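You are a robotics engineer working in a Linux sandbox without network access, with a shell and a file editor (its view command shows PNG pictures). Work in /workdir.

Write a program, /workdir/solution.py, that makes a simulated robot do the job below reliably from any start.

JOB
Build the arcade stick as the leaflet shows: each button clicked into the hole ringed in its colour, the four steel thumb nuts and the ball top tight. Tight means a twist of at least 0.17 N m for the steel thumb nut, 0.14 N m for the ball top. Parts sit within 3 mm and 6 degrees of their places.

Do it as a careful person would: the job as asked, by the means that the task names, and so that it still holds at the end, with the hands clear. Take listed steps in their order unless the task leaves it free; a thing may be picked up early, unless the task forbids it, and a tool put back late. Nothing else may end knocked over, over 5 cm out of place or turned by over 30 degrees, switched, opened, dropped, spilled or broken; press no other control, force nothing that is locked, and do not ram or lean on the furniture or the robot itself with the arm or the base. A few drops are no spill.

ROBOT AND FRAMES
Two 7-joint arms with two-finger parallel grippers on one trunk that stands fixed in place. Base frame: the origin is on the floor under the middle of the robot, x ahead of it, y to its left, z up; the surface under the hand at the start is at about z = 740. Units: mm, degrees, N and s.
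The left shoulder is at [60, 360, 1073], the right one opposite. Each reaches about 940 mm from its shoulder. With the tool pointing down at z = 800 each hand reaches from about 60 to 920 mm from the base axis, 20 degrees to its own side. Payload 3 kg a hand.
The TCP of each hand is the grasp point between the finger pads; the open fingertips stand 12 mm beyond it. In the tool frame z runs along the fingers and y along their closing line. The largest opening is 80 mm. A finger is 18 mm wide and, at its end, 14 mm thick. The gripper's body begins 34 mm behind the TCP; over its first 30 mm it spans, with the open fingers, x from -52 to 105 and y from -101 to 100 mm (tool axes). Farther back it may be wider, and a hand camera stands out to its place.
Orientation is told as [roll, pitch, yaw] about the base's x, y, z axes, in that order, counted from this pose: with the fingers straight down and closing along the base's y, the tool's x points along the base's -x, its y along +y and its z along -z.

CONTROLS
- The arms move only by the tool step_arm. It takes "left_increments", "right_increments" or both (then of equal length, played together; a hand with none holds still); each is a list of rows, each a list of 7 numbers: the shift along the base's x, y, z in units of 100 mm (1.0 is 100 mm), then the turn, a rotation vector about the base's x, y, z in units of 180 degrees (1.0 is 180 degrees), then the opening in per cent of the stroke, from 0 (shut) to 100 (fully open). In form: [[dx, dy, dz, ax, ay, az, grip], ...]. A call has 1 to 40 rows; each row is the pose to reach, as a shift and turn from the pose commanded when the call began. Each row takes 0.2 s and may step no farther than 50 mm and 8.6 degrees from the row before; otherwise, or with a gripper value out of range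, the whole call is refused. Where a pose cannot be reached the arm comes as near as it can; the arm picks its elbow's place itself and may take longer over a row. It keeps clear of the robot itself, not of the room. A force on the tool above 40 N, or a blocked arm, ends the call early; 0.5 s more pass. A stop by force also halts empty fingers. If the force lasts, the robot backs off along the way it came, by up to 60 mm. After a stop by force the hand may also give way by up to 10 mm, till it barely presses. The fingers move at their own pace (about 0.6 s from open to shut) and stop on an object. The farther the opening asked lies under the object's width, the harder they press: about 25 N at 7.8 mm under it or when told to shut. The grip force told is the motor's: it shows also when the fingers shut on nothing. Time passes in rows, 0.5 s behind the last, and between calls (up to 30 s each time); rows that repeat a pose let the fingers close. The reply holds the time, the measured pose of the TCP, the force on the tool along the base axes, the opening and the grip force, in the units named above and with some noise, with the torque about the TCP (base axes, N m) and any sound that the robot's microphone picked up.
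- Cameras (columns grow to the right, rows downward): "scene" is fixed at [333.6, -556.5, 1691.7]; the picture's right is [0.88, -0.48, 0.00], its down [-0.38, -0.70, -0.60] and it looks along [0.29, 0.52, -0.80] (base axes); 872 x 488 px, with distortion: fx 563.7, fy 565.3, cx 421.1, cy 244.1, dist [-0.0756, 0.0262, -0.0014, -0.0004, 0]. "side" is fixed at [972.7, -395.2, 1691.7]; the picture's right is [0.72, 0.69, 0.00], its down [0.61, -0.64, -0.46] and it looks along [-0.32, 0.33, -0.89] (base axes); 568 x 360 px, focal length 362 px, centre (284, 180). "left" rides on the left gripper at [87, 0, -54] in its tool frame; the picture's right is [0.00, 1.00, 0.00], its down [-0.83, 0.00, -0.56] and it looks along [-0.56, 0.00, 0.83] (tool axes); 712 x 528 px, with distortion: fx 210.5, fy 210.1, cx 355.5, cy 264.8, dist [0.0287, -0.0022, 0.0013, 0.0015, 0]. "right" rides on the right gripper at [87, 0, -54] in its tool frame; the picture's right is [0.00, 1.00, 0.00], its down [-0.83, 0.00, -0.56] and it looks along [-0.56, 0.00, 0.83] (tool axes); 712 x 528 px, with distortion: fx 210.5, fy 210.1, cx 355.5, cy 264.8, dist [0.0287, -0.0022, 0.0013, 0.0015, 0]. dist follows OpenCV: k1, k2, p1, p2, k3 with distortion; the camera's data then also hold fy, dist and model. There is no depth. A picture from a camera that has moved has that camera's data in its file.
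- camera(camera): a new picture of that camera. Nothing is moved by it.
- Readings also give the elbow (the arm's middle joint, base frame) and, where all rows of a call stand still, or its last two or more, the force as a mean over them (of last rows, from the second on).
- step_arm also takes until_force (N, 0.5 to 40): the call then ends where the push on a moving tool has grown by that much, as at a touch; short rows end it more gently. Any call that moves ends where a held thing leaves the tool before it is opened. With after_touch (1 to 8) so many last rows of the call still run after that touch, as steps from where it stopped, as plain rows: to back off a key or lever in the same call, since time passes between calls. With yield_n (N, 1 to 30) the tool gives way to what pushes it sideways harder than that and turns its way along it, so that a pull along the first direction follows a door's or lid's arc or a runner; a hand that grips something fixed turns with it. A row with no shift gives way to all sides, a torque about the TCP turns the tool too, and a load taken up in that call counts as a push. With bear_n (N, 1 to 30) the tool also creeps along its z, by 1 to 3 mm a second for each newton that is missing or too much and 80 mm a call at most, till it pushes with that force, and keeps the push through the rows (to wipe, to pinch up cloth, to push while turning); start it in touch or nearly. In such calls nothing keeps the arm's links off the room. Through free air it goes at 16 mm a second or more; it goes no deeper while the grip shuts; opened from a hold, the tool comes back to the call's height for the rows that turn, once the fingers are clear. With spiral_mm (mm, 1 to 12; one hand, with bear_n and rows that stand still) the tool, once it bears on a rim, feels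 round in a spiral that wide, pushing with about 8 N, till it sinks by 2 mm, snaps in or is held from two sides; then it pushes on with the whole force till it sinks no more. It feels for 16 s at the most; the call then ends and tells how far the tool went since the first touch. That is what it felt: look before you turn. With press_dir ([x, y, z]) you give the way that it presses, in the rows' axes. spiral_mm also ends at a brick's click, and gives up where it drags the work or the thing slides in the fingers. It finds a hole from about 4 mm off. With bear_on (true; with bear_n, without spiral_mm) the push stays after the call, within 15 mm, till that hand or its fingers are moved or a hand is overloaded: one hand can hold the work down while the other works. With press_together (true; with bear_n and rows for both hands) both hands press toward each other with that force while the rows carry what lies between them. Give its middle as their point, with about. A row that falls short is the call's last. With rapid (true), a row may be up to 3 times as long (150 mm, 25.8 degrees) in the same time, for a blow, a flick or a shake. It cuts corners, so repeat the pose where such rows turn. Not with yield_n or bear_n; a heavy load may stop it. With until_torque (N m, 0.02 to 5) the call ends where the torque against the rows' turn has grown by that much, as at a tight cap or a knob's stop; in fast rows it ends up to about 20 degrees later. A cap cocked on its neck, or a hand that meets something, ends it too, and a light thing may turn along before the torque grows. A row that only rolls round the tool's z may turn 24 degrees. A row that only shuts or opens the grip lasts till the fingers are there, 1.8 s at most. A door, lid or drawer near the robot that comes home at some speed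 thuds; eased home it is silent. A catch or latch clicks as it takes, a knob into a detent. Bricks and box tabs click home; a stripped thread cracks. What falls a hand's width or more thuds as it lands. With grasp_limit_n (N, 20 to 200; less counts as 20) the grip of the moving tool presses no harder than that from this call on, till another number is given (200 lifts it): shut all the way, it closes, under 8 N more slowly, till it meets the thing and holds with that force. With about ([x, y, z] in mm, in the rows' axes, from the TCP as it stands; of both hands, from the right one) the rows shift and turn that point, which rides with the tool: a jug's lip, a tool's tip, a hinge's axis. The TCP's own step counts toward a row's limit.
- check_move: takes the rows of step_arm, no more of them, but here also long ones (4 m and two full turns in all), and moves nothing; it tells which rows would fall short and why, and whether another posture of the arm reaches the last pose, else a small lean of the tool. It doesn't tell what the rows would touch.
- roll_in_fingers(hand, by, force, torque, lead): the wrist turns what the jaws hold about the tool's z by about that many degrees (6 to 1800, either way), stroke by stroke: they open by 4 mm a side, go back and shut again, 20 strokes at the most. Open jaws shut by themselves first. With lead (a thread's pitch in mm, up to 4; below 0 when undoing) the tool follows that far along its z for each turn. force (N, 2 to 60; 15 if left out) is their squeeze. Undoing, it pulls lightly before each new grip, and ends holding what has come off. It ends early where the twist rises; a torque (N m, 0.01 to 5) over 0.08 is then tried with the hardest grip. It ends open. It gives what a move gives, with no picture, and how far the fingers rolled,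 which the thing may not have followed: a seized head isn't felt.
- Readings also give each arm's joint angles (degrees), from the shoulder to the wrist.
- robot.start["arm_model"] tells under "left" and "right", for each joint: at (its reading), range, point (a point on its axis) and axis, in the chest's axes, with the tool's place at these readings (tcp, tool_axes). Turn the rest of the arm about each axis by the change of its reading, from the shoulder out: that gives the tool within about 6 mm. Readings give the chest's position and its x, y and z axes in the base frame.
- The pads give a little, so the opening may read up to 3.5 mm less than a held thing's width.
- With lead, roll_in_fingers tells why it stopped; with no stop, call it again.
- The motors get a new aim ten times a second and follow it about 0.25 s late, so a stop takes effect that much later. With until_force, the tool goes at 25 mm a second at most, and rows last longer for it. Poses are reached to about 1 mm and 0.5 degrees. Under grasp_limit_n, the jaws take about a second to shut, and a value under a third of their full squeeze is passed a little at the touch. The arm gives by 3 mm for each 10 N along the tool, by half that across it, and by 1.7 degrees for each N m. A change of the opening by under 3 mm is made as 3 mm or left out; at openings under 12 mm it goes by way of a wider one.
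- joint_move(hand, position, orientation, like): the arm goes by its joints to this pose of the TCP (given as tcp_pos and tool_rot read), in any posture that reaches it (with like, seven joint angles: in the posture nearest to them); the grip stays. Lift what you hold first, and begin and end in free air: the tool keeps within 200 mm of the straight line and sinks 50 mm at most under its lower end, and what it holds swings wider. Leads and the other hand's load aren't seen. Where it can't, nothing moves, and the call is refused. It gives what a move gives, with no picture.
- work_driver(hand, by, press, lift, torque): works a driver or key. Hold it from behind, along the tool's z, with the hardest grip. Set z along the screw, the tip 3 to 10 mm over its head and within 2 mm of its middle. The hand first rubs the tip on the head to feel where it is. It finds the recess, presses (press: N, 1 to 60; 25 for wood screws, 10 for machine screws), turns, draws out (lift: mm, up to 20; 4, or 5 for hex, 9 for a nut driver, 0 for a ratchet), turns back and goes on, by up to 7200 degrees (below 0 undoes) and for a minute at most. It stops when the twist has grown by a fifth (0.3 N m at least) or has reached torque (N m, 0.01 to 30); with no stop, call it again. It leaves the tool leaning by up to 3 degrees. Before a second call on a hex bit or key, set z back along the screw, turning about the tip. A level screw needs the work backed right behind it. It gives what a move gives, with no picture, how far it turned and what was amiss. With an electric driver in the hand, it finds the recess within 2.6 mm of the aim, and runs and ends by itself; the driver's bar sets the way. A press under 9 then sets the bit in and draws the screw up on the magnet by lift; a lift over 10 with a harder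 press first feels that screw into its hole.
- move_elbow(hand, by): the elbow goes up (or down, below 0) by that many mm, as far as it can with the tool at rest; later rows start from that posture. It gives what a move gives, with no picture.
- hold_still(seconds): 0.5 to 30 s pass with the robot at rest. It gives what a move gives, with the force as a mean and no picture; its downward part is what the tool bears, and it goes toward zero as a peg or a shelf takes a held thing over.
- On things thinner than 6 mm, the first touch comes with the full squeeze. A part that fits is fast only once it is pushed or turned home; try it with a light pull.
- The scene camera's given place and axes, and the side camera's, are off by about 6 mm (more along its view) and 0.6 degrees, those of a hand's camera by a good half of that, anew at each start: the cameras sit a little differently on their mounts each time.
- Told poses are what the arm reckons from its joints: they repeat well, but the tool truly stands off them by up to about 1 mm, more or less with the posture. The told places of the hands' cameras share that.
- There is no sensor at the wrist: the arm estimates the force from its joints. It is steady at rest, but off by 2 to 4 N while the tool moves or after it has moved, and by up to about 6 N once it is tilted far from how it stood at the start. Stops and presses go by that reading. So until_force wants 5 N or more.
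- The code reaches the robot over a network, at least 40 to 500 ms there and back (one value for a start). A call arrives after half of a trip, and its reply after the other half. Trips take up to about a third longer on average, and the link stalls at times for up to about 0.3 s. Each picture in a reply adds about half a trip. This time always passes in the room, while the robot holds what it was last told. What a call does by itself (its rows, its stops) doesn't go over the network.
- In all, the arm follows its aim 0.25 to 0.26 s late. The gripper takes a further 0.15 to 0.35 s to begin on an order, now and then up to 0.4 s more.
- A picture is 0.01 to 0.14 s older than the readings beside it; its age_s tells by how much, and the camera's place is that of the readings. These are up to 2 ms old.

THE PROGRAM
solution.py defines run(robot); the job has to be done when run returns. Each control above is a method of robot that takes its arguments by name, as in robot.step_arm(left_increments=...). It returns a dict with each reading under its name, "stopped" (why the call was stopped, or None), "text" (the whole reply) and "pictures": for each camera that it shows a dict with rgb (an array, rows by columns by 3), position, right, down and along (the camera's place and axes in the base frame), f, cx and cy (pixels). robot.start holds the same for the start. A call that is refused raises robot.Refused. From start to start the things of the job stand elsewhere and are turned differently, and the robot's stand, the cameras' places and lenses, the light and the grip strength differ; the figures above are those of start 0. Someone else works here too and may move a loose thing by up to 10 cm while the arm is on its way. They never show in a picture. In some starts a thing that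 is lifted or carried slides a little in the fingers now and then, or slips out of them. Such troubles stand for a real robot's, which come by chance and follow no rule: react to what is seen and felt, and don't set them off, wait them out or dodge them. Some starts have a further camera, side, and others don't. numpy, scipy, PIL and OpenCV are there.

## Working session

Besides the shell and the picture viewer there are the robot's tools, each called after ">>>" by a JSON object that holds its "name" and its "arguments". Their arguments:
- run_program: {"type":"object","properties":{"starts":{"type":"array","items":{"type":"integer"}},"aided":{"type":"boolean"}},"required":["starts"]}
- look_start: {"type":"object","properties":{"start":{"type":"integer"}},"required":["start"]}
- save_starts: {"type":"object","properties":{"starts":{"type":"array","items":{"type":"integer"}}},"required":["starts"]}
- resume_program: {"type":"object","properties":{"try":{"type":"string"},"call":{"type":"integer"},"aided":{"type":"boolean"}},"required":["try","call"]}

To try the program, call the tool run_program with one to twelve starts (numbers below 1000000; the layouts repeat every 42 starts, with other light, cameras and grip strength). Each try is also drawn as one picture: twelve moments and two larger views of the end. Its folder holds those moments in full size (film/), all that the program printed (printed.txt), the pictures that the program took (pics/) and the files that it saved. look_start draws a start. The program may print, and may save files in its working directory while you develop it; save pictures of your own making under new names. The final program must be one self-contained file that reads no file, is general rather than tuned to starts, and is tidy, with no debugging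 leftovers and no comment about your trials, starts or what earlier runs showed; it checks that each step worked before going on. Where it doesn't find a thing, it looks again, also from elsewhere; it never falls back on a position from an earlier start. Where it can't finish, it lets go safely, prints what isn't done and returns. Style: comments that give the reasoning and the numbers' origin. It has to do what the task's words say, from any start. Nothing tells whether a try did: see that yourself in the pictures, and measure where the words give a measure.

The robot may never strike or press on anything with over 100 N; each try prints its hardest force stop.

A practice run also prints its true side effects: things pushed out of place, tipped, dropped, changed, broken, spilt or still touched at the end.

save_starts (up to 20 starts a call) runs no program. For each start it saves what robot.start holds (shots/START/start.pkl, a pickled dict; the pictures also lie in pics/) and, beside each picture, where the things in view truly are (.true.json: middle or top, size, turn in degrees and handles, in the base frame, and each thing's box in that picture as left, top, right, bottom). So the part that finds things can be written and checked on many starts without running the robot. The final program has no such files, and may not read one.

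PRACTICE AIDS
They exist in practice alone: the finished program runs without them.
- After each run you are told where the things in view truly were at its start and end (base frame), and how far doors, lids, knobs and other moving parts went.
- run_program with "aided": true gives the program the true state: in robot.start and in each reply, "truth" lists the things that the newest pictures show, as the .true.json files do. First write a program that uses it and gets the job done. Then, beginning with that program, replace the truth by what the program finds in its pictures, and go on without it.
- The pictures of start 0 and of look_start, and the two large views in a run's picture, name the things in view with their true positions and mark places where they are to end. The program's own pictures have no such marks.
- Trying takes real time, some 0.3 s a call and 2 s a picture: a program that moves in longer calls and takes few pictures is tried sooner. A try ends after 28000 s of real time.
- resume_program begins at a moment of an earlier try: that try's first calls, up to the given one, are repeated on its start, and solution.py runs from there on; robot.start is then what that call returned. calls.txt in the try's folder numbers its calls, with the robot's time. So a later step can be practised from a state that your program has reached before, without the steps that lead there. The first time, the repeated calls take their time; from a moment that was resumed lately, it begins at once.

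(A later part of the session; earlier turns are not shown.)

```bash
cd /workdir/dev; wc -l src/*; ls; ls /workdir; cat src/a_geometry.py src/b_models.py
```

```text
   233 src/a_geometry.py
   165 src/b_models.py
   193 src/c_vision.py
   409 src/d_find.py
   217 src/e_arm.py
   225 src/f_plan.py
   414 src/g_bench.py
   302 src/h_job.py
  2158 total
__pycache__
base0.py
base1.py
build.py
debug.py
e1.py
e2.py
e3.py
e4.py
e5.py
e6.py
ed.py
ev.py
fix0L.npy
fix0R.npy
fl.py
grip.txt
hdr.py
inj.py
jh.py
lg.py
lib.py
m1.py
m2.py
m3.py
m4.py
m5.py
m6.py
mkj.py
mkset.py
old.py
replay.py
rp.py
sets
src
src_081
st.py
states
t.py
t10.py
t11.py
t12.py
t13.py
t14.py
t15.py
t16.py
t17.py
t18.py
t19.py
t2.py
t20.py
t21.py
t22.py
t23.py
t24.py
t25.py
t26.py
t27.py
t28.py
t29.py
t3.py
t30.py
t31.py
t32.py
t33.py
t34.py
t35.py
t36.py
t37.py
t38.py
t39.py
t4.py
t40.py
t41.py
t42.py
t43.py
t44.py
t45.py
t46.py
t47.py
t48.py
t49.py
t5.py
t50.py
t51.py
t52.py
t6.py
t60.py
t61.py
t62.py
t63.py
t64.py
t65.py
t66.py
t67.py
t7.py
t8.py
t9.py
t_feas.py
t_find.py
t_layout.py
t_leaf.py
t_plan.py
tr.sh
traces.py
v1.py
view.py
vis0.py
x1.py
x10.py
x11.py
x2.py
x3.py
x30.py
x31.py
x4.py
x40.py
x41.py
x42.py
x43.py
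x5.py
x50.py
x51.py
x52.py
x6.py
x7.py
x8.py
x9.py
xraw.py
dev
pics
runs
shots
solution.py
start0
tl.py
"""Builds the arcade stick in the leaflet's order, with the two hand cameras as its eyes.

Every part is a small solid model that is fitted to the edges in the pictures. A grasp is
chosen by reach and by clearance from all known things; the held part and its place are then
measured in one picture, and the part is set in by touch. Units: mm, degrees, N, N m.
"""
import collections
import copy
import dataclasses
import functools
import itertools
import math

import cv2
import numpy as np
from scipy.ndimage import maximum_filter1d
from scipy.optimize import linear_sum_assignment
from scipy.spatial.transform import Rotation

TABLE_Z = 740.0
UP = np.array([0.0, 0.0, 1.0])


# ---------------------------------------------------------------- poses (4 x 4 matrices)

def shift(x, y, z):
    pose = np.eye(4)
    pose[:3, 3] = x, y, z
    return pose


def turn(x, y, z):
    """The pose that turns by this rotation vector."""
    pose = np.eye(4)
    pose[:3, :3] = cv2.Rodrigues(np.radians([float(x), float(y), float(z)]))[0]
    return pose


def upright(x, y, z, yaw=0.0):
    return shift(x, y, z) @ turn(0, 0, yaw)


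def inverse(pose):
    return np.linalg.inv(pose)


def carry(pose, points):
    return np.asarray(points, float) @ pose[:3, :3].T + pose[:3, 3]


def yaw_of(pose):
    return math.degrees(math.atan2(pose[1, 0] - pose[0, 1], pose[0, 0] + pose[1, 1]))


def tilt_of(pose):
    return math.degrees(math.acos(np.clip(pose[2, 2], -1, 1)))


def rotvec_of(pose):
    return Rotation.from_matrix(pose[:3, :3]).as_rotvec(degrees=True)


def wrap(angle, period=360.0):
    return (angle + period / 2) % period - period / 2


def gap(a, b):
    """The level distance between two poses."""
    return float(np.linalg.norm(a[:2, 3] - b[:2, 3]))


def unit(vectors):
    return vectors / np.maximum(np.linalg.norm(vectors, axis=-1, keepdims=True), 1e-9)


# ---------------------------------------------------------------- solid models
# A curve is a pair of arrays: points on it, and its directions there.

def circle(x, y, z, radius):
    angles = np.linspace(0, 2 * np.pi, int(np.clip(2.6 * radius, 12, 36)), endpoint=False)
    cos, sin = np.cos(angles), np.sin(angles)
    return (np.stack([x + radius * cos, y + radius * sin, z + 0 * cos], 1),
            np.stack([-sin, cos, 0 * cos], 1))


def line(start, end):
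    start, end = np.array(start, float), np.array(end, float)
    count = int(np.clip(1.2 * math.sqrt(np.linalg.norm(end - start)), 1, 20))
    share = np.linspace(0.05, 0.95, 2 * count + 1)[1::2, None]
    return start + share * (end - start), np.tile(unit(end - start), (count, 1))


def join(curves):
    return tuple(np.concatenate(arrays) for arrays in zip(*curves))


def rectangle(x0, x1, y0, y1, z):
    corners = [(x0, y0, z), (x1, y0, z), (x1, y1, z), (x0, y1, z)]
    return join(line(corners[k - 1], corners[k]) for k in range(4))


def span(low, high, step):
    return np.linspace(low, high, int(math.ceil((high - low) / step)) + 1)


def grid(*axes):
    return np.stack(np.meshgrid(*axes, indexing="ij"), -1).reshape(-1, len(axes))


def slab(start, way, low, high):
    """The stretch of the rays start + t * way that lies between low and high."""
    way = np.where(np.abs(way) < 1e-9, 1e-9, way)
    first, second = (low - start) / way, (high - start) / way
    return np.minimum(first, second), np.maximum(first, second)


class Box:
    def __init__(self, x0, x1, y0, y1, z0, z1):
        self.low = np.array([min(x0, x1), min(y0, y1), min(z0, z1)], float)
        self.high = np.array([max(x0, x1), max(y0, y1), max(z0, z1)], float)
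        self.corners = grid(*zip(self.low, self.high))

    def edges(self, eye):
        """Its silhouette: the edges at which a face toward the eye meets one that is turned away."""
        facing = np.where(self.corners == self.low, eye < self.low, eye > self.high)
        return join(line(a, b) for (a, faces), (b, _) in itertools.combinations(zip(self.corners, facing), 2)
                    if np.count_nonzero(a != b) == 1 and np.count_nonzero(faces[a == b]) == 1)

    def hides(self, points, eye, grow):
        enter, leave = slab(points, eye - points, self.low - grow, self.high + grow)
        return np.maximum(enter.max(1), 0) < np.minimum(leave.min(1), 1)

    def filling(self, step):
        return grid(*(span(low, high, step) for low, high in zip(self.low, self.high)))

    def distance(self, points):
        beyond = np.maximum(self.low - points, points - self.high)
        return np.linalg.norm(np.maximum(beyond, 0), axis=1) + np.minimum(beyond.max(1), 0)


class Cylinder:
    """An upright cylinder; its radius may be smaller by taper at the bottom."""

    def __init__(self, radius, z0, z1, x=0.0, y=0.0, taper=0.0):
        self.radius, self.foot, self.z0, self.z1 = radius, radius - taper, z0, z1
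        self.axis = np.array([x, y], float)

    def edges(self, eye):
        curves = [circle(*self.axis, self.z0, self.foot), circle(*self.axis, self.z1, self.radius)]
        way = eye[:2] - self.axis
        if np.linalg.norm(way) > 1.2 * self.radius:
            aside = math.acos(self.radius / np.linalg.norm(way))
            for angle in math.atan2(way[1], way[0]) + np.array([-aside, aside]):
                out = np.array([math.cos(angle), math.sin(angle)])
                curves.append(line((*self.axis + self.foot * out, self.z0), (*self.axis + self.radius * out, self.z1)))
        return join(curves)

    def hides(self, points, eye, grow):
        way, off = eye - points, points[:, :2] - self.axis
        enter, leave = slab(points[:, 2], way[:, 2], self.z0 - grow, self.z1 + grow)
        enter, leave = np.maximum(enter, 0), np.minimum(leave, 1)
        nearest = -(off * way[:, :2]).sum(1) / np.maximum((way[:, :2] ** 2).sum(1), 1e-9)
        miss = np.linalg.norm(off + np.clip(nearest, enter, leave)[:, None] * way[:, :2], axis=1)
        return (enter < leave) & (miss < self.foot + grow)

    def filling(self, step):
        rings = [circle(*self.axis, z, radius)[0] for z in span(self.z0, self.z1, step)
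                 for radius in span(0, np.interp(z, (self.z0, self.z1), (self.foot, self.radius)), step)[1:]]
        return np.concatenate(rings)


class Sphere:
    """A ball with its middle at height z, and a flat at 0."""

    def __init__(self, radius, z):
        self.radius, self.middle = radius, np.array([0.0, 0.0, z])

    def edges(self, eye):
        way = eye - self.middle
        along, share = unit(way), self.radius / np.linalg.norm(way)
        across = unit(np.cross(along, [1.0, 0.0, 0.0] if abs(along[0]) < 0.7 else [0.0, 1.0, 0.0]))
        axes = np.array([across, np.cross(along, across), along])
        points, ways = circle(0, 0, self.radius * share, self.radius * math.sqrt(1 - share ** 2))
        return self.middle + points @ axes, ways @ axes

    def hides(self, points, eye, grow):
        way, off = eye - points, points - self.middle
        nearest = np.clip(-(off * way).sum(1) / (way ** 2).sum(1), 0, 1)
        return np.linalg.norm(off + nearest[:, None] * way, axis=1) < self.radius + grow

    def filling(self, step):
        heights = span(-self.middle[2], self.radius, step)
        return np.concatenate([circle(0, 0, self.middle[2] + z, math.sqrt(self.radius ** 2 - z ** 2))[0]
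                               for z in heights])


class Shape:
    """Solids, which hide things and are kept clear of, and the curves that pictures show of them:
    the marks, and the edges of those solids that are drawn (all, unless told otherwise)."""

    def __init__(self, solids, marks=(), drawn=None):
        self.solids, self.marks = list(solids), list(marks)
        self.drawn = self.solids if drawn is None else drawn

    def hides(self, points, eye, grow):
        hidden = np.zeros(len(points), bool)
        for solid in self.solids:
            hidden |= solid.hides(points, eye, grow)
        return hidden

    def outline(self, eye):
        """The curves that an eye at this point of the shape's own frame sees."""
        curves = self.marks + [solid.edges(eye) for solid in self.drawn]
        points, ways = join(curves)
        seen = ~self.hides(points, eye, -0.15)
        return points[seen], ways[seen]

    def cloud(self):
        """Points all through the solids, close enough that no finger fits between them."""
        return np.concatenate([solid.filling(4.0) for solid in self.solids])

    def steady(self):
        """The tilt from which it surely falls back on its foot: somewhat under that at which it tips over."""
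        foot = self.cloud[self.cloud[:, 2] < self.cloud[:, 2].min() + 0.1]
        tips = math.degrees(math.atan2(foot[:, :2].max(0).min(), self.cloud[:, 2].mean()))
        return max(0.75 * tips, tips - 10)

    def laid(self, turned):
        """The pose in which it is turned so, with its middle over the origin and its lowest point at z = 0."""
        cloud = carry(turned, self.cloud)
        return shift(*-cloud[:, :2].mean(0), -cloud[:, 2].min()) @ turned


# ---------------------------------------------------------------- the parts
# Sizes measured on the kit. Each frame has its origin under the part's middle, z up.

STUDS = [(x, y) for x in (-112, 112) for y in (-67, 67)]
LEVER_HOLE = (-76, -4)
BIG_HOLES = [(-18, 8), (-18, -30), (20, 20), (20, -18), (58, 20), (58, -18), (96, 14), (96, -24)]
SMALL_HOLES = [(-8, 58), (26, 58)]
RIM_Z = 46.0          # top of the case's walls, on which the panel lies
PANEL_TOP = 4.0
STUD_TOP = 58.5
PITCH = 1.0           # of the studs' threads and the lever's
SHAFT_TOP = 81.0      # tip of the lever's thread over its own foot
BALL_MIDDLE = 16.0
WASHER_PEG = (-66, 0, 22)       # its top, on the tray


def case_shape():
    walls = [Box(-125, 125, side * 77, side * 80, 0, RIM_Z) for side in (-1, 1)]
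    walls += [Box(side * 122, side * 125, -80, 80, 0, RIM_Z) for side in (-1, 1)]
    posts = [Box(x / 112 * 102, x / 112 * 122, y / 67 * 57, y / 67 * 77, 0, RIM_Z) for x, y in STUDS]
    studs = [Cylinder(3, RIM_Z, STUD_TOP, x, y) for x, y in STUDS]
    marks = [rectangle(-125, 125, -80, 80, RIM_Z), rectangle(4, 86, -24, 14, 6.4)]     # rim, grey plate
    marks += [circle(x, -5, 14.3, 5) for x in (12, 78)]           # the board's standoffs
    return Shape(walls + posts + studs + [Box(-122, 122, -77, 77, 0, 6)], marks, drawn=studs)


def panel_shape():
    marks = [circle(x, y, PANEL_TOP, 18) for x, y in BIG_HOLES]     # the coloured rings
    marks += [circle(x, y, PANEL_TOP, 11.8) for x, y in SMALL_HOLES + [LEVER_HOLE]]
    marks += [circle(x, y, PANEL_TOP, 3.5) for x, y in STUDS]
    marks.append(rectangle(-142, 142, -80, 80, PANEL_TOP))
    return Shape([Box(-142, 142, -80, 80, 0, PANEL_TOP)], marks, drawn=[])


def button_shape(body, flange, plunger):
    """Body, flange and plunger, with their rounded rims where pictures show them; the top is at 30."""
    return Shape([Cylinder(body, 0.9, 22.6, taper=1.5), Cylinder(flange, 22.6, 24), Cylinder(plunger, 24, 29)])


def tray_shape():
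    """The wooden tray, with pegs for the washer and the sleeve and two rails for the board."""
    props = [Cylinder(5, 6, 22, -66), Cylinder(3.3, 6, 21, -22), Box(22, 27, -12, 12, 6, 15), Box(64, 69, -12, 12, 6, 15)]
    return Shape([Box(-95, 95, -35, 35, 0, 6)] + props, [rectangle(-95, 95, -35, 35, 6)], drawn=props)


def rest_shape():
    """Two blocks and a flat bar between them, in the frame of the panel that lies on them."""
    return Shape([Box(side * 115, side * 129, -56, 56, -26, 0) for side in (-1, 1)] + [Box(-116, 116, -17, 17, -26, -20)])


def board_shape():
    """The circuit board with its USB socket and its long connector."""
    sockets = [(10, 21.8, 1.7, 17.2, 12), (-22, 22, -15.8, -9, 10)]
    solids = [Box(-40, 40, -18, 18, 0, 1.7)] + [Box(*plan, 1.7, top) for *plan, top in sockets]
    marks = [circle(-33, 0, 1.7, 1.9), circle(33, 0, 1.7, 2.9)] + [rectangle(*socket) for socket in sockets]
    return Shape(solids, marks, drawn=solids[:1])


def lever_shape():
    """A box of switches between two plates, the collar, the shaft and its thread."""
    solids = [Box(-28, 28, -28, 28, 0, 25.5), Cylinder(10.5, 25.5, 33), Cylinder(4.5, 33, 73), Cylinder(3, 73, SHAFT_TOP)]
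    return Shape(solids, [rectangle(-28, 28, -28, 28, z) for z in (0, 3, 25.5)], drawn=solids[2:])


TABLE, RED, YELLOW, BLUE, DARK, PALE, WOOD, UNSEEN = range(8)       # kinds of colour in a picture


@dataclasses.dataclass(eq=False)
class Kind:
    name: str
    count: int
    shape: Shape
    colours: tuple      # what its pixels look like; the first is the commonest
    size: tuple         # length and width seen from above; no width for a round thing
    levels: tuple       # heights over its foot that its body fills
    feet: tuple = (0,)  # heights over the table at which it may be found
    tilts: tuple = (0,)     # in which it may come to rest after a fall


def button_kind(name, colour):
    levels = (25,) if colour == PALE else (10, 23)      # a white one's sides take on the table's tint
    return Kind(name + " button", 2, button_shape(14.6, 16.5, 12.2), (colour,), (31, 0), levels, tilts=(0, 81, 180))


CASE = Kind("case", 1, case_shape(), (DARK, PALE), (250, 160), (4, 44))
PANEL = Kind("panel", 1, panel_shape(), (PALE, DARK), (284, 160), (4,), feet=(26, 0))
TRAY = Kind("tray", 1, tray_shape(), (WOOD, DARK, BLUE), (190, 70), (6,))
BOARD = Kind("board", 1, board_shape(), (BLUE, PALE, DARK), (80, 36), (2,), feet=(2, 9, 16))
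LEVER = Kind("lever", 1, lever_shape(), (PALE, DARK), (56, 56), (10, 25), tilts=(0, 90, 115, 130))
NUT = Kind("thumb nut", 4, Shape([Cylinder(8, 0, 3.5), Cylinder(11, 3.5, 12.7)], [circle(0, 0, 12.7, 2.8)]),
           (PALE, DARK), (22, 0), (7, 12), tilts=(0, 90, 180))
SLEEVE = Kind("sleeve", 1, Shape([Cylinder(6.6, 0, 34.8)], [circle(0, 0, 34.8, 4.7)]), (DARK,), (13.5, 0), (10, 30),
              feet=(0, 6), tilts=(0, 90))
WASHER = Kind("washer", 1, Shape([Cylinder(19, 0, 2)], [circle(0, 0, 2, 7.3)]), (DARK,), (38, 0), (2,), feet=(16, 6, 0))
BALL = Kind("ball top", 1, Shape([Sphere(16.85, BALL_MIDDLE)]), (RED,), (34, 0), (16,))
SMALL_BUTTON = Kind("black button", 2, button_shape(11.6, 13.5, 9.4), (DARK,), (25, 0), (10, 23), tilts=(0, 81, 180))
BUTTONS = {colour: button_kind(name, colour)
           for name, colour in (("red", RED), ("yellow", YELLOW), ("blue", BLUE), ("white", PALE))}
LEAFLET = Kind("leaflet", 1, Shape([Box(-150, 150, -210, 210, -2, 0)], [rectangle(-150, 150, -210, 210, 0)], drawn=[]),
               (PALE,), (310, 420), (0,))
PANEL_REST = Kind("panel's rest", 1, rest_shape(), (DARK,), (0, 0), (0,))
KINDS = [CASE, PANEL, TRAY, BOARD, LEVER, *BUTTONS.values(), SMALL_BUTTON, BALL, NUT, SLEEVE, WASHER]
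FLOORS = {CASE: 6.0, PANEL: PANEL_TOP, TRAY: 6.0}       # level faces on which other things may lie


@dataclasses.dataclass(eq=False)
class Part:
    kind: Kind
    pose: np.ndarray
    score: float = 1.0      # how well its edges and its colour were seen
    edges: float = 1.0      # the edges alone

    @property
    def likeness(self):
        """The score for a second look. Colour counts for less in it, since shiny faces mirror what is round them."""
        return math.sqrt(self.score * self.edges)

    @property
    def shape(self):
        return self.kind.shape

    @property
    def middle(self):
        return carry(self.pose, self.shape.cloud.mean(0))

    def covers(self, point):
        """Whether a point lies over or under it."""
        (x, y, _), (length, width) = np.abs(carry(inverse(self.pose), point)), self.kind.size
        return (x < length / 2 and y < width / 2) if width else math.hypot(x, y) < length / 2 + 3


def floor_under(parts, x, y):
    return max((part.pose[2, 3] + FLOORS[part.kind] for part in parts
                if part.kind in FLOORS and part.covers((x, y, TABLE_Z))), default=TABLE_Z)


# ---------------------------------------------------------------- the gripper, in the tool's frame

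TIP = 12.0      # the fingertips stand this far beyond the TCP


@functools.lru_cache(maxsize=64)
def finger_boxes(opening):
    """Each finger is 14 thick at its pad and flares to 26 on its way up to the body."""
    half = opening / 2
    return [Box(-9, 9, side * (half + inner), side * (half + outer), z0, z1) for side in (-1, 1)
            for inner, outer, z0, z1 in ((0, 14.3, -5.2, TIP), (6, 19, -11, -5.2), (10, 23, -17, -11), (12, 26.3, -36, -17))]


def finger_shape(opening):
    """What hides things from the hand's camera, which sees a pad end 9.6 beyond the TCP."""
    boxes = copy.deepcopy(finger_boxes(opening))
    for box in boxes:
        box.high[2] = min(box.high[2], 9.6)
    return Shape(boxes + [Box(-60, 33, -102, 102, -120, -37)])


def pad_shape(opening):
    """The dark pads' clearest edges: toward the finger, at the tip and at the far upper corner."""
    edges = [((8.4, 1.5, 9.6), (8.4, 8, 9.6)), ((8.4, 9.4, -4), (8.4, 9.4, 8.5)),
             ((-7.5, 8, -5.8), (7.5, 8, -5.8)), ((-8.4, 1.5, -5.8), (-8.4, 7.5, -5.8))]
    ends = np.array(edges) + [0, opening / 2, 0]
    return Shape([], [line(*pair * [1, side, 1]) for pair in ends for side in (-1, 1)])
```

```bash
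cd /workdir/dev; cat src/c_vision.py
```

```text
# ---------------------------------------------------------------- pictures

def camera_pose(picture):
    pose = shift(*picture["position"])
    pose[:3, :3] = Rotation.from_matrix(np.array([picture[k] for k in ("right", "down", "along")]).T).as_matrix()
    return pose


def tints(image):
    """Logarithms of red over green, of blue over green, and of green: shade changes only the last."""
    logs = np.log(image + 4)
    return logs[..., 0] - logs[..., 1], logs[..., 2] - logs[..., 1], logs[..., 1]


class View:
    """One picture of a hand's camera, with the tool's pose and opening at that moment."""

    def __init__(self, picture, tool, mount, opening, table_tint=None):
        self.rgb, self.tool, self.opening = np.ascontiguousarray(picture["rgb"]), tool, opening
        self.focus = np.array([picture["f"], picture.get("fy", picture["f"])], float)
        self.centre = np.array([picture["cx"], picture["cy"]]) - 0.5    # told from the pixel's corner
        self.lens = np.array(picture.get("dist", np.zeros(5)), float)
        self.image = cv2.GaussianBlur(self.rgb.astype(np.float32), (0, 0), 0.6)
        self.fingers = finger_shape(opening)
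        self.mount_at(mount)
        self.table_tint = self.commonest_tint() if table_tint is None else table_tint

    def mount_at(self, mount):
        self.camera = self.tool @ mount
        self.eye = self.camera[:3, 3]

    def from_tool(self):
        """The same picture with the tool's frame for a world, to fit what rides in the hand."""
        other = copy.copy(self)
        other.tool = np.eye(4)
        other.mount_at(inverse(self.tool) @ self.camera)
        return other

    def project(self, points):
        local = (points - self.eye) @ self.camera[:3, :3]
        depth = np.maximum(local[..., 2], 1e-3)
        x, y = local[..., 0] / depth, local[..., 1] / depth
        k1, k2, p1, p2 = self.lens[:4]
        square = np.minimum(x * x + y * y, 9)       # beyond the picture the lens's model folds back
        radial = 1 + k1 * square + k2 * square ** 2
        return self.centre + self.focus * np.stack([x * radial + 2 * p1 * x * y + p2 * (square + 2 * x * x),
                                                    y * radial + 2 * p2 * x * y + p1 * (square + 2 * y * y)], -1)

    def rays(self, pixels):
        matrix = np.array([[self.focus[0], 0, self.centre[0]], [0, self.focus[1], self.centre[1]], [0, 0, 1]])
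        flat = cv2.undistortPoints(np.asarray(pixels, float).reshape(-1, 1, 2), matrix, self.lens)[:, 0]
        return unit(np.hstack([flat, np.ones((len(flat), 1))])) @ self.camera[:3, :3].T

    def commonest_tint(self):
        """The tint that most of the table top straight under the camera has."""
        points = grid(np.arange(0, 200, 5.0), np.arange(-150, 150, 5.0), [TABLE_Z]) + [*self.eye[:2], 0]
        red, blue, _ = tints(self.sample(self.project(points[self.sees(points)])))
        samples = np.stack([red, blue], 1)
        alike = np.abs(samples[:, None] - samples).max(2) < 0.02
        return np.median(samples[alike[alike.sum(1).argmax()]], axis=0)

    def colours(self):
        """Each pixel's kind of colour, judged against the table, which cancels light and cast."""
        red, blue, green = tints(cv2.GaussianBlur(self.image, (0, 0), 0.6))
        red, blue = red - self.table_tint[0], blue - self.table_tint[1]
        height, width = red.shape
        pixels = grid(np.arange(1.5, height, 4), np.arange(1.5, width, 4))[:, ::-1]
        covered = ~self.sees(self.eye + 1000 * self.rays(pixels), grow=1.5)
        covered = cv2.resize(covered.reshape(len(np.arange(1.5, height, 4)), -1).astype(np.uint8), (width, height))
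        plain = (np.abs(red) < 0.03) & (np.abs(blue) < 0.03) & (covered == 0)
        light = green - np.percentile(green[plain] if plain.sum() > 2000 else green, 65)
        black = (light < -1.3) | ((light < -0.55) & (blue > 0.04))      # shadows keep the table's tint
        return np.select([covered > 0, red > 0.45, blue < -0.6, blue - red > 0.5, black,
                          blue > 0.04, (red > 0.08) & (blue < -0.1)],
                         [UNSEEN, RED, YELLOW, BLUE, DARK, PALE, WOOD], TABLE).astype(np.uint8)

    def colours_at(self, points):
        height, width = self.colours.shape
        pixels = np.clip(self.project(points) + 0.5, 0, [width - 1, height - 1]).astype(int)
        return self.colours[pixels[..., 1], pixels[..., 0]]         # the picture's border is UNSEEN

    def inside(self, pixels, border):
        height, width = self.rgb.shape[:2]
        return ((pixels[..., 0] > border) & (pixels[..., 0] < width - 1 - border)
                & (pixels[..., 1] > border) & (pixels[..., 1] < height - 1 - border))

    def sees(self, points, others=(), grow=1.0):
        """Which points lie in the picture, hidden neither by the gripper nor by the other parts."""
        seen = self.inside(self.project(points), 6)
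        for shape, pose in [(self.fingers, self.tool)] + [(part.shape, part.pose) for part in others]:
            back = inverse(pose)
            seen &= ~shape.hides(carry(back, points), carry(back, self.eye), grow if shape is self.fingers else -0.3)
        return seen

    def sample(self, pixels, image=None):
        image = self.image if image is None else image
        flat = pixels.reshape(len(pixels), -1, 2).astype(np.float32)
        values = cv2.remap(image, flat, None, cv2.INTER_LINEAR, borderMode=cv2.BORDER_REPLICATE)
        return values.reshape(pixels.shape[:-1] + image.shape[2:])

    def normals(self, points, ways):
        """The pixels of a curve, and the directions across it in the picture."""
        pixels = self.project(points)
        along = unit(self.project(points + 0.05 * ways) - pixels)
        return pixels, np.stack([along[:, 1], -along[:, 0]], 1)

    def edge_offsets(self, pixels, normals, reach):
        """How far across the curve the clearest edge lies (pixels), and its contrast."""
        steps = np.arange(-reach - 0.75, reach + 0.76, 0.25)
        across = pixels[:, None] + steps[None, :, None] * normals[:, None]
        along = 0.8 * np.stack([-normals[:, 1], normals[:, 0]], 1)[:, None]
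        profile = (self.sample(across - along) + self.sample(across) + self.sample(across + along)) / 3
        contrast, steps = np.linalg.norm(profile[:, 4:] - profile[:, :-4], axis=2), steps[2:-2]
        before, middle, after = contrast[:, :-2], contrast[:, 1:-1], contrast[:, 2:]
        # Of two edges the nearer one wins, unless the farther is much the clearer.
        merit = np.where((middle >= before) & (middle > after), middle, 0) / (1 + (steps[1:-1] / reach) ** 2)
        pick = np.arange(len(pixels)), merit.argmax(1)
        bend = np.minimum(before[pick] - 2 * middle[pick] + after[pick], -1e-6)
        offsets = steps[1:-1][pick[1]] + 0.125 * (before[pick] - after[pick]) / bend
        return offsets, np.where(merit[pick] > 0, middle[pick], 0)


def visible_outline(shape, pose, view, others=()):
    points, ways = shape.outline(carry(inverse(pose), view.eye))
    points, ways = carry(pose, points), ways @ pose[:3, :3].T
    seen = view.sees(points, others)
    return points[seen], ways[seen]


def edge_strengths(shape, pose, view, shifts, others=(), across=0.7):
    """For each shift of a model and each point of its outline, from 0 to 1, how much the picture changes across it."""
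    points, ways = visible_outline(shape, pose, view, others)
    if len(points) == 0:
        return np.zeros((len(shifts), 0))
    aside, pixels = across * view.normals(points, ways)[1], view.project(points + shifts[:, None])
    contrast = np.linalg.norm(view.sample(pixels + aside) - view.sample(pixels - aside), axis=2)
    return contrast / (contrast + 20)


def slide(shape, pose, views, reach, others=()):
    """Tries level shifts of a model up to reach (mm) and takes the one with most edges under it."""
    shifts = grid(span(-reach, reach, 1.2), span(-reach, reach, 1.2), [0.0])
    merit = sum(edge_strengths(shape, pose, view, shifts, others).sum(1) for view in views)
    return shift(*shifts[np.argmax(merit - 1e-3 * np.linalg.norm(shifts, axis=1))]) @ pose


EDGE_CONTRAST = 5.0     # grey levels a pixel; the grain stays under half of it
PER_DEGREE = np.array([1, 1, 1, *[math.pi / 180] * 3])


def edge_rows(shape, pose, view, reach, pivot, others=()):
    """A row for each point of a model's outline: the pixels that it goes across itself for each mm
    of shift and each degree of turn about pivot, the pixels to the edge, and the edge's weight."""
    points, ways = visible_outline(shape, pose, view, others)
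    if len(points) == 0:
        return np.zeros((0, 8))
    pixels, normals = view.normals(points, ways)
    offset, contrast = view.edge_offsets(pixels, normals, reach)
    per_mm = np.stack([((view.project(points + 0.1 * axis) - pixels) * normals).sum(1) / 0.1 for axis in np.eye(3)], 1)
    return np.column_stack([np.hstack([per_mm, np.cross(points - pivot, per_mm)]) * PER_DEGREE,
                            offset, np.where(contrast > EDGE_CONTRAST, contrast / (contrast + 15), 0)])


def solve(rows, spread, moved, reach):
    """Least squares, with Cauchy's weights against wrong edges, for unknowns that lie within about
    spread of where they began and have moved so far. Gives the next step and the share of edges found."""
    slopes, offsets, weights = rows[:, :-2], rows[:, -2], rows[:, -1]
    step, scale, firmness = 0 * moved, max(0.35, reach / 4), np.maximum(spread, 1e-4) ** -2
    for _ in range(8):
        trust = weights / (1 + ((offsets - slopes @ step) / scale) ** 2) / (2 * scale) ** 2
        step = np.linalg.solve(slopes.T @ (trust[:, None] * slopes) + np.diag(firmness),
                               slopes.T @ (trust * offsets) - moved * firmness)
    return step, np.sum((weights > 0) & (np.abs(offsets - slopes @ step) < 0.8)) / max(len(rows), 1)


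def nudged(pose, step):
    return shift(*pose[:3, 3] + step[:3]) @ turn(*step[3:]) @ shift(*-pose[:3, 3]) @ pose


def fit(shape, pose, views, spread, reach=4.0, others=()):
    """Moves a model onto the edges in the views; gives its pose and the share of edges found.

    spread: how far it may be off in x, y, z and about x, y, z (base axes). reach: in pixels.
    """
    moved = np.zeros(6)
    for width in np.geomspace(reach, 1.5, 6):
        rows = np.vstack([edge_rows(shape, pose, view, width, pose[:3, 3], others) for view in views])
        step, found = solve(rows, spread, moved, width)
        pose, moved = nudged(pose, step), moved + step
    return pose, found
```

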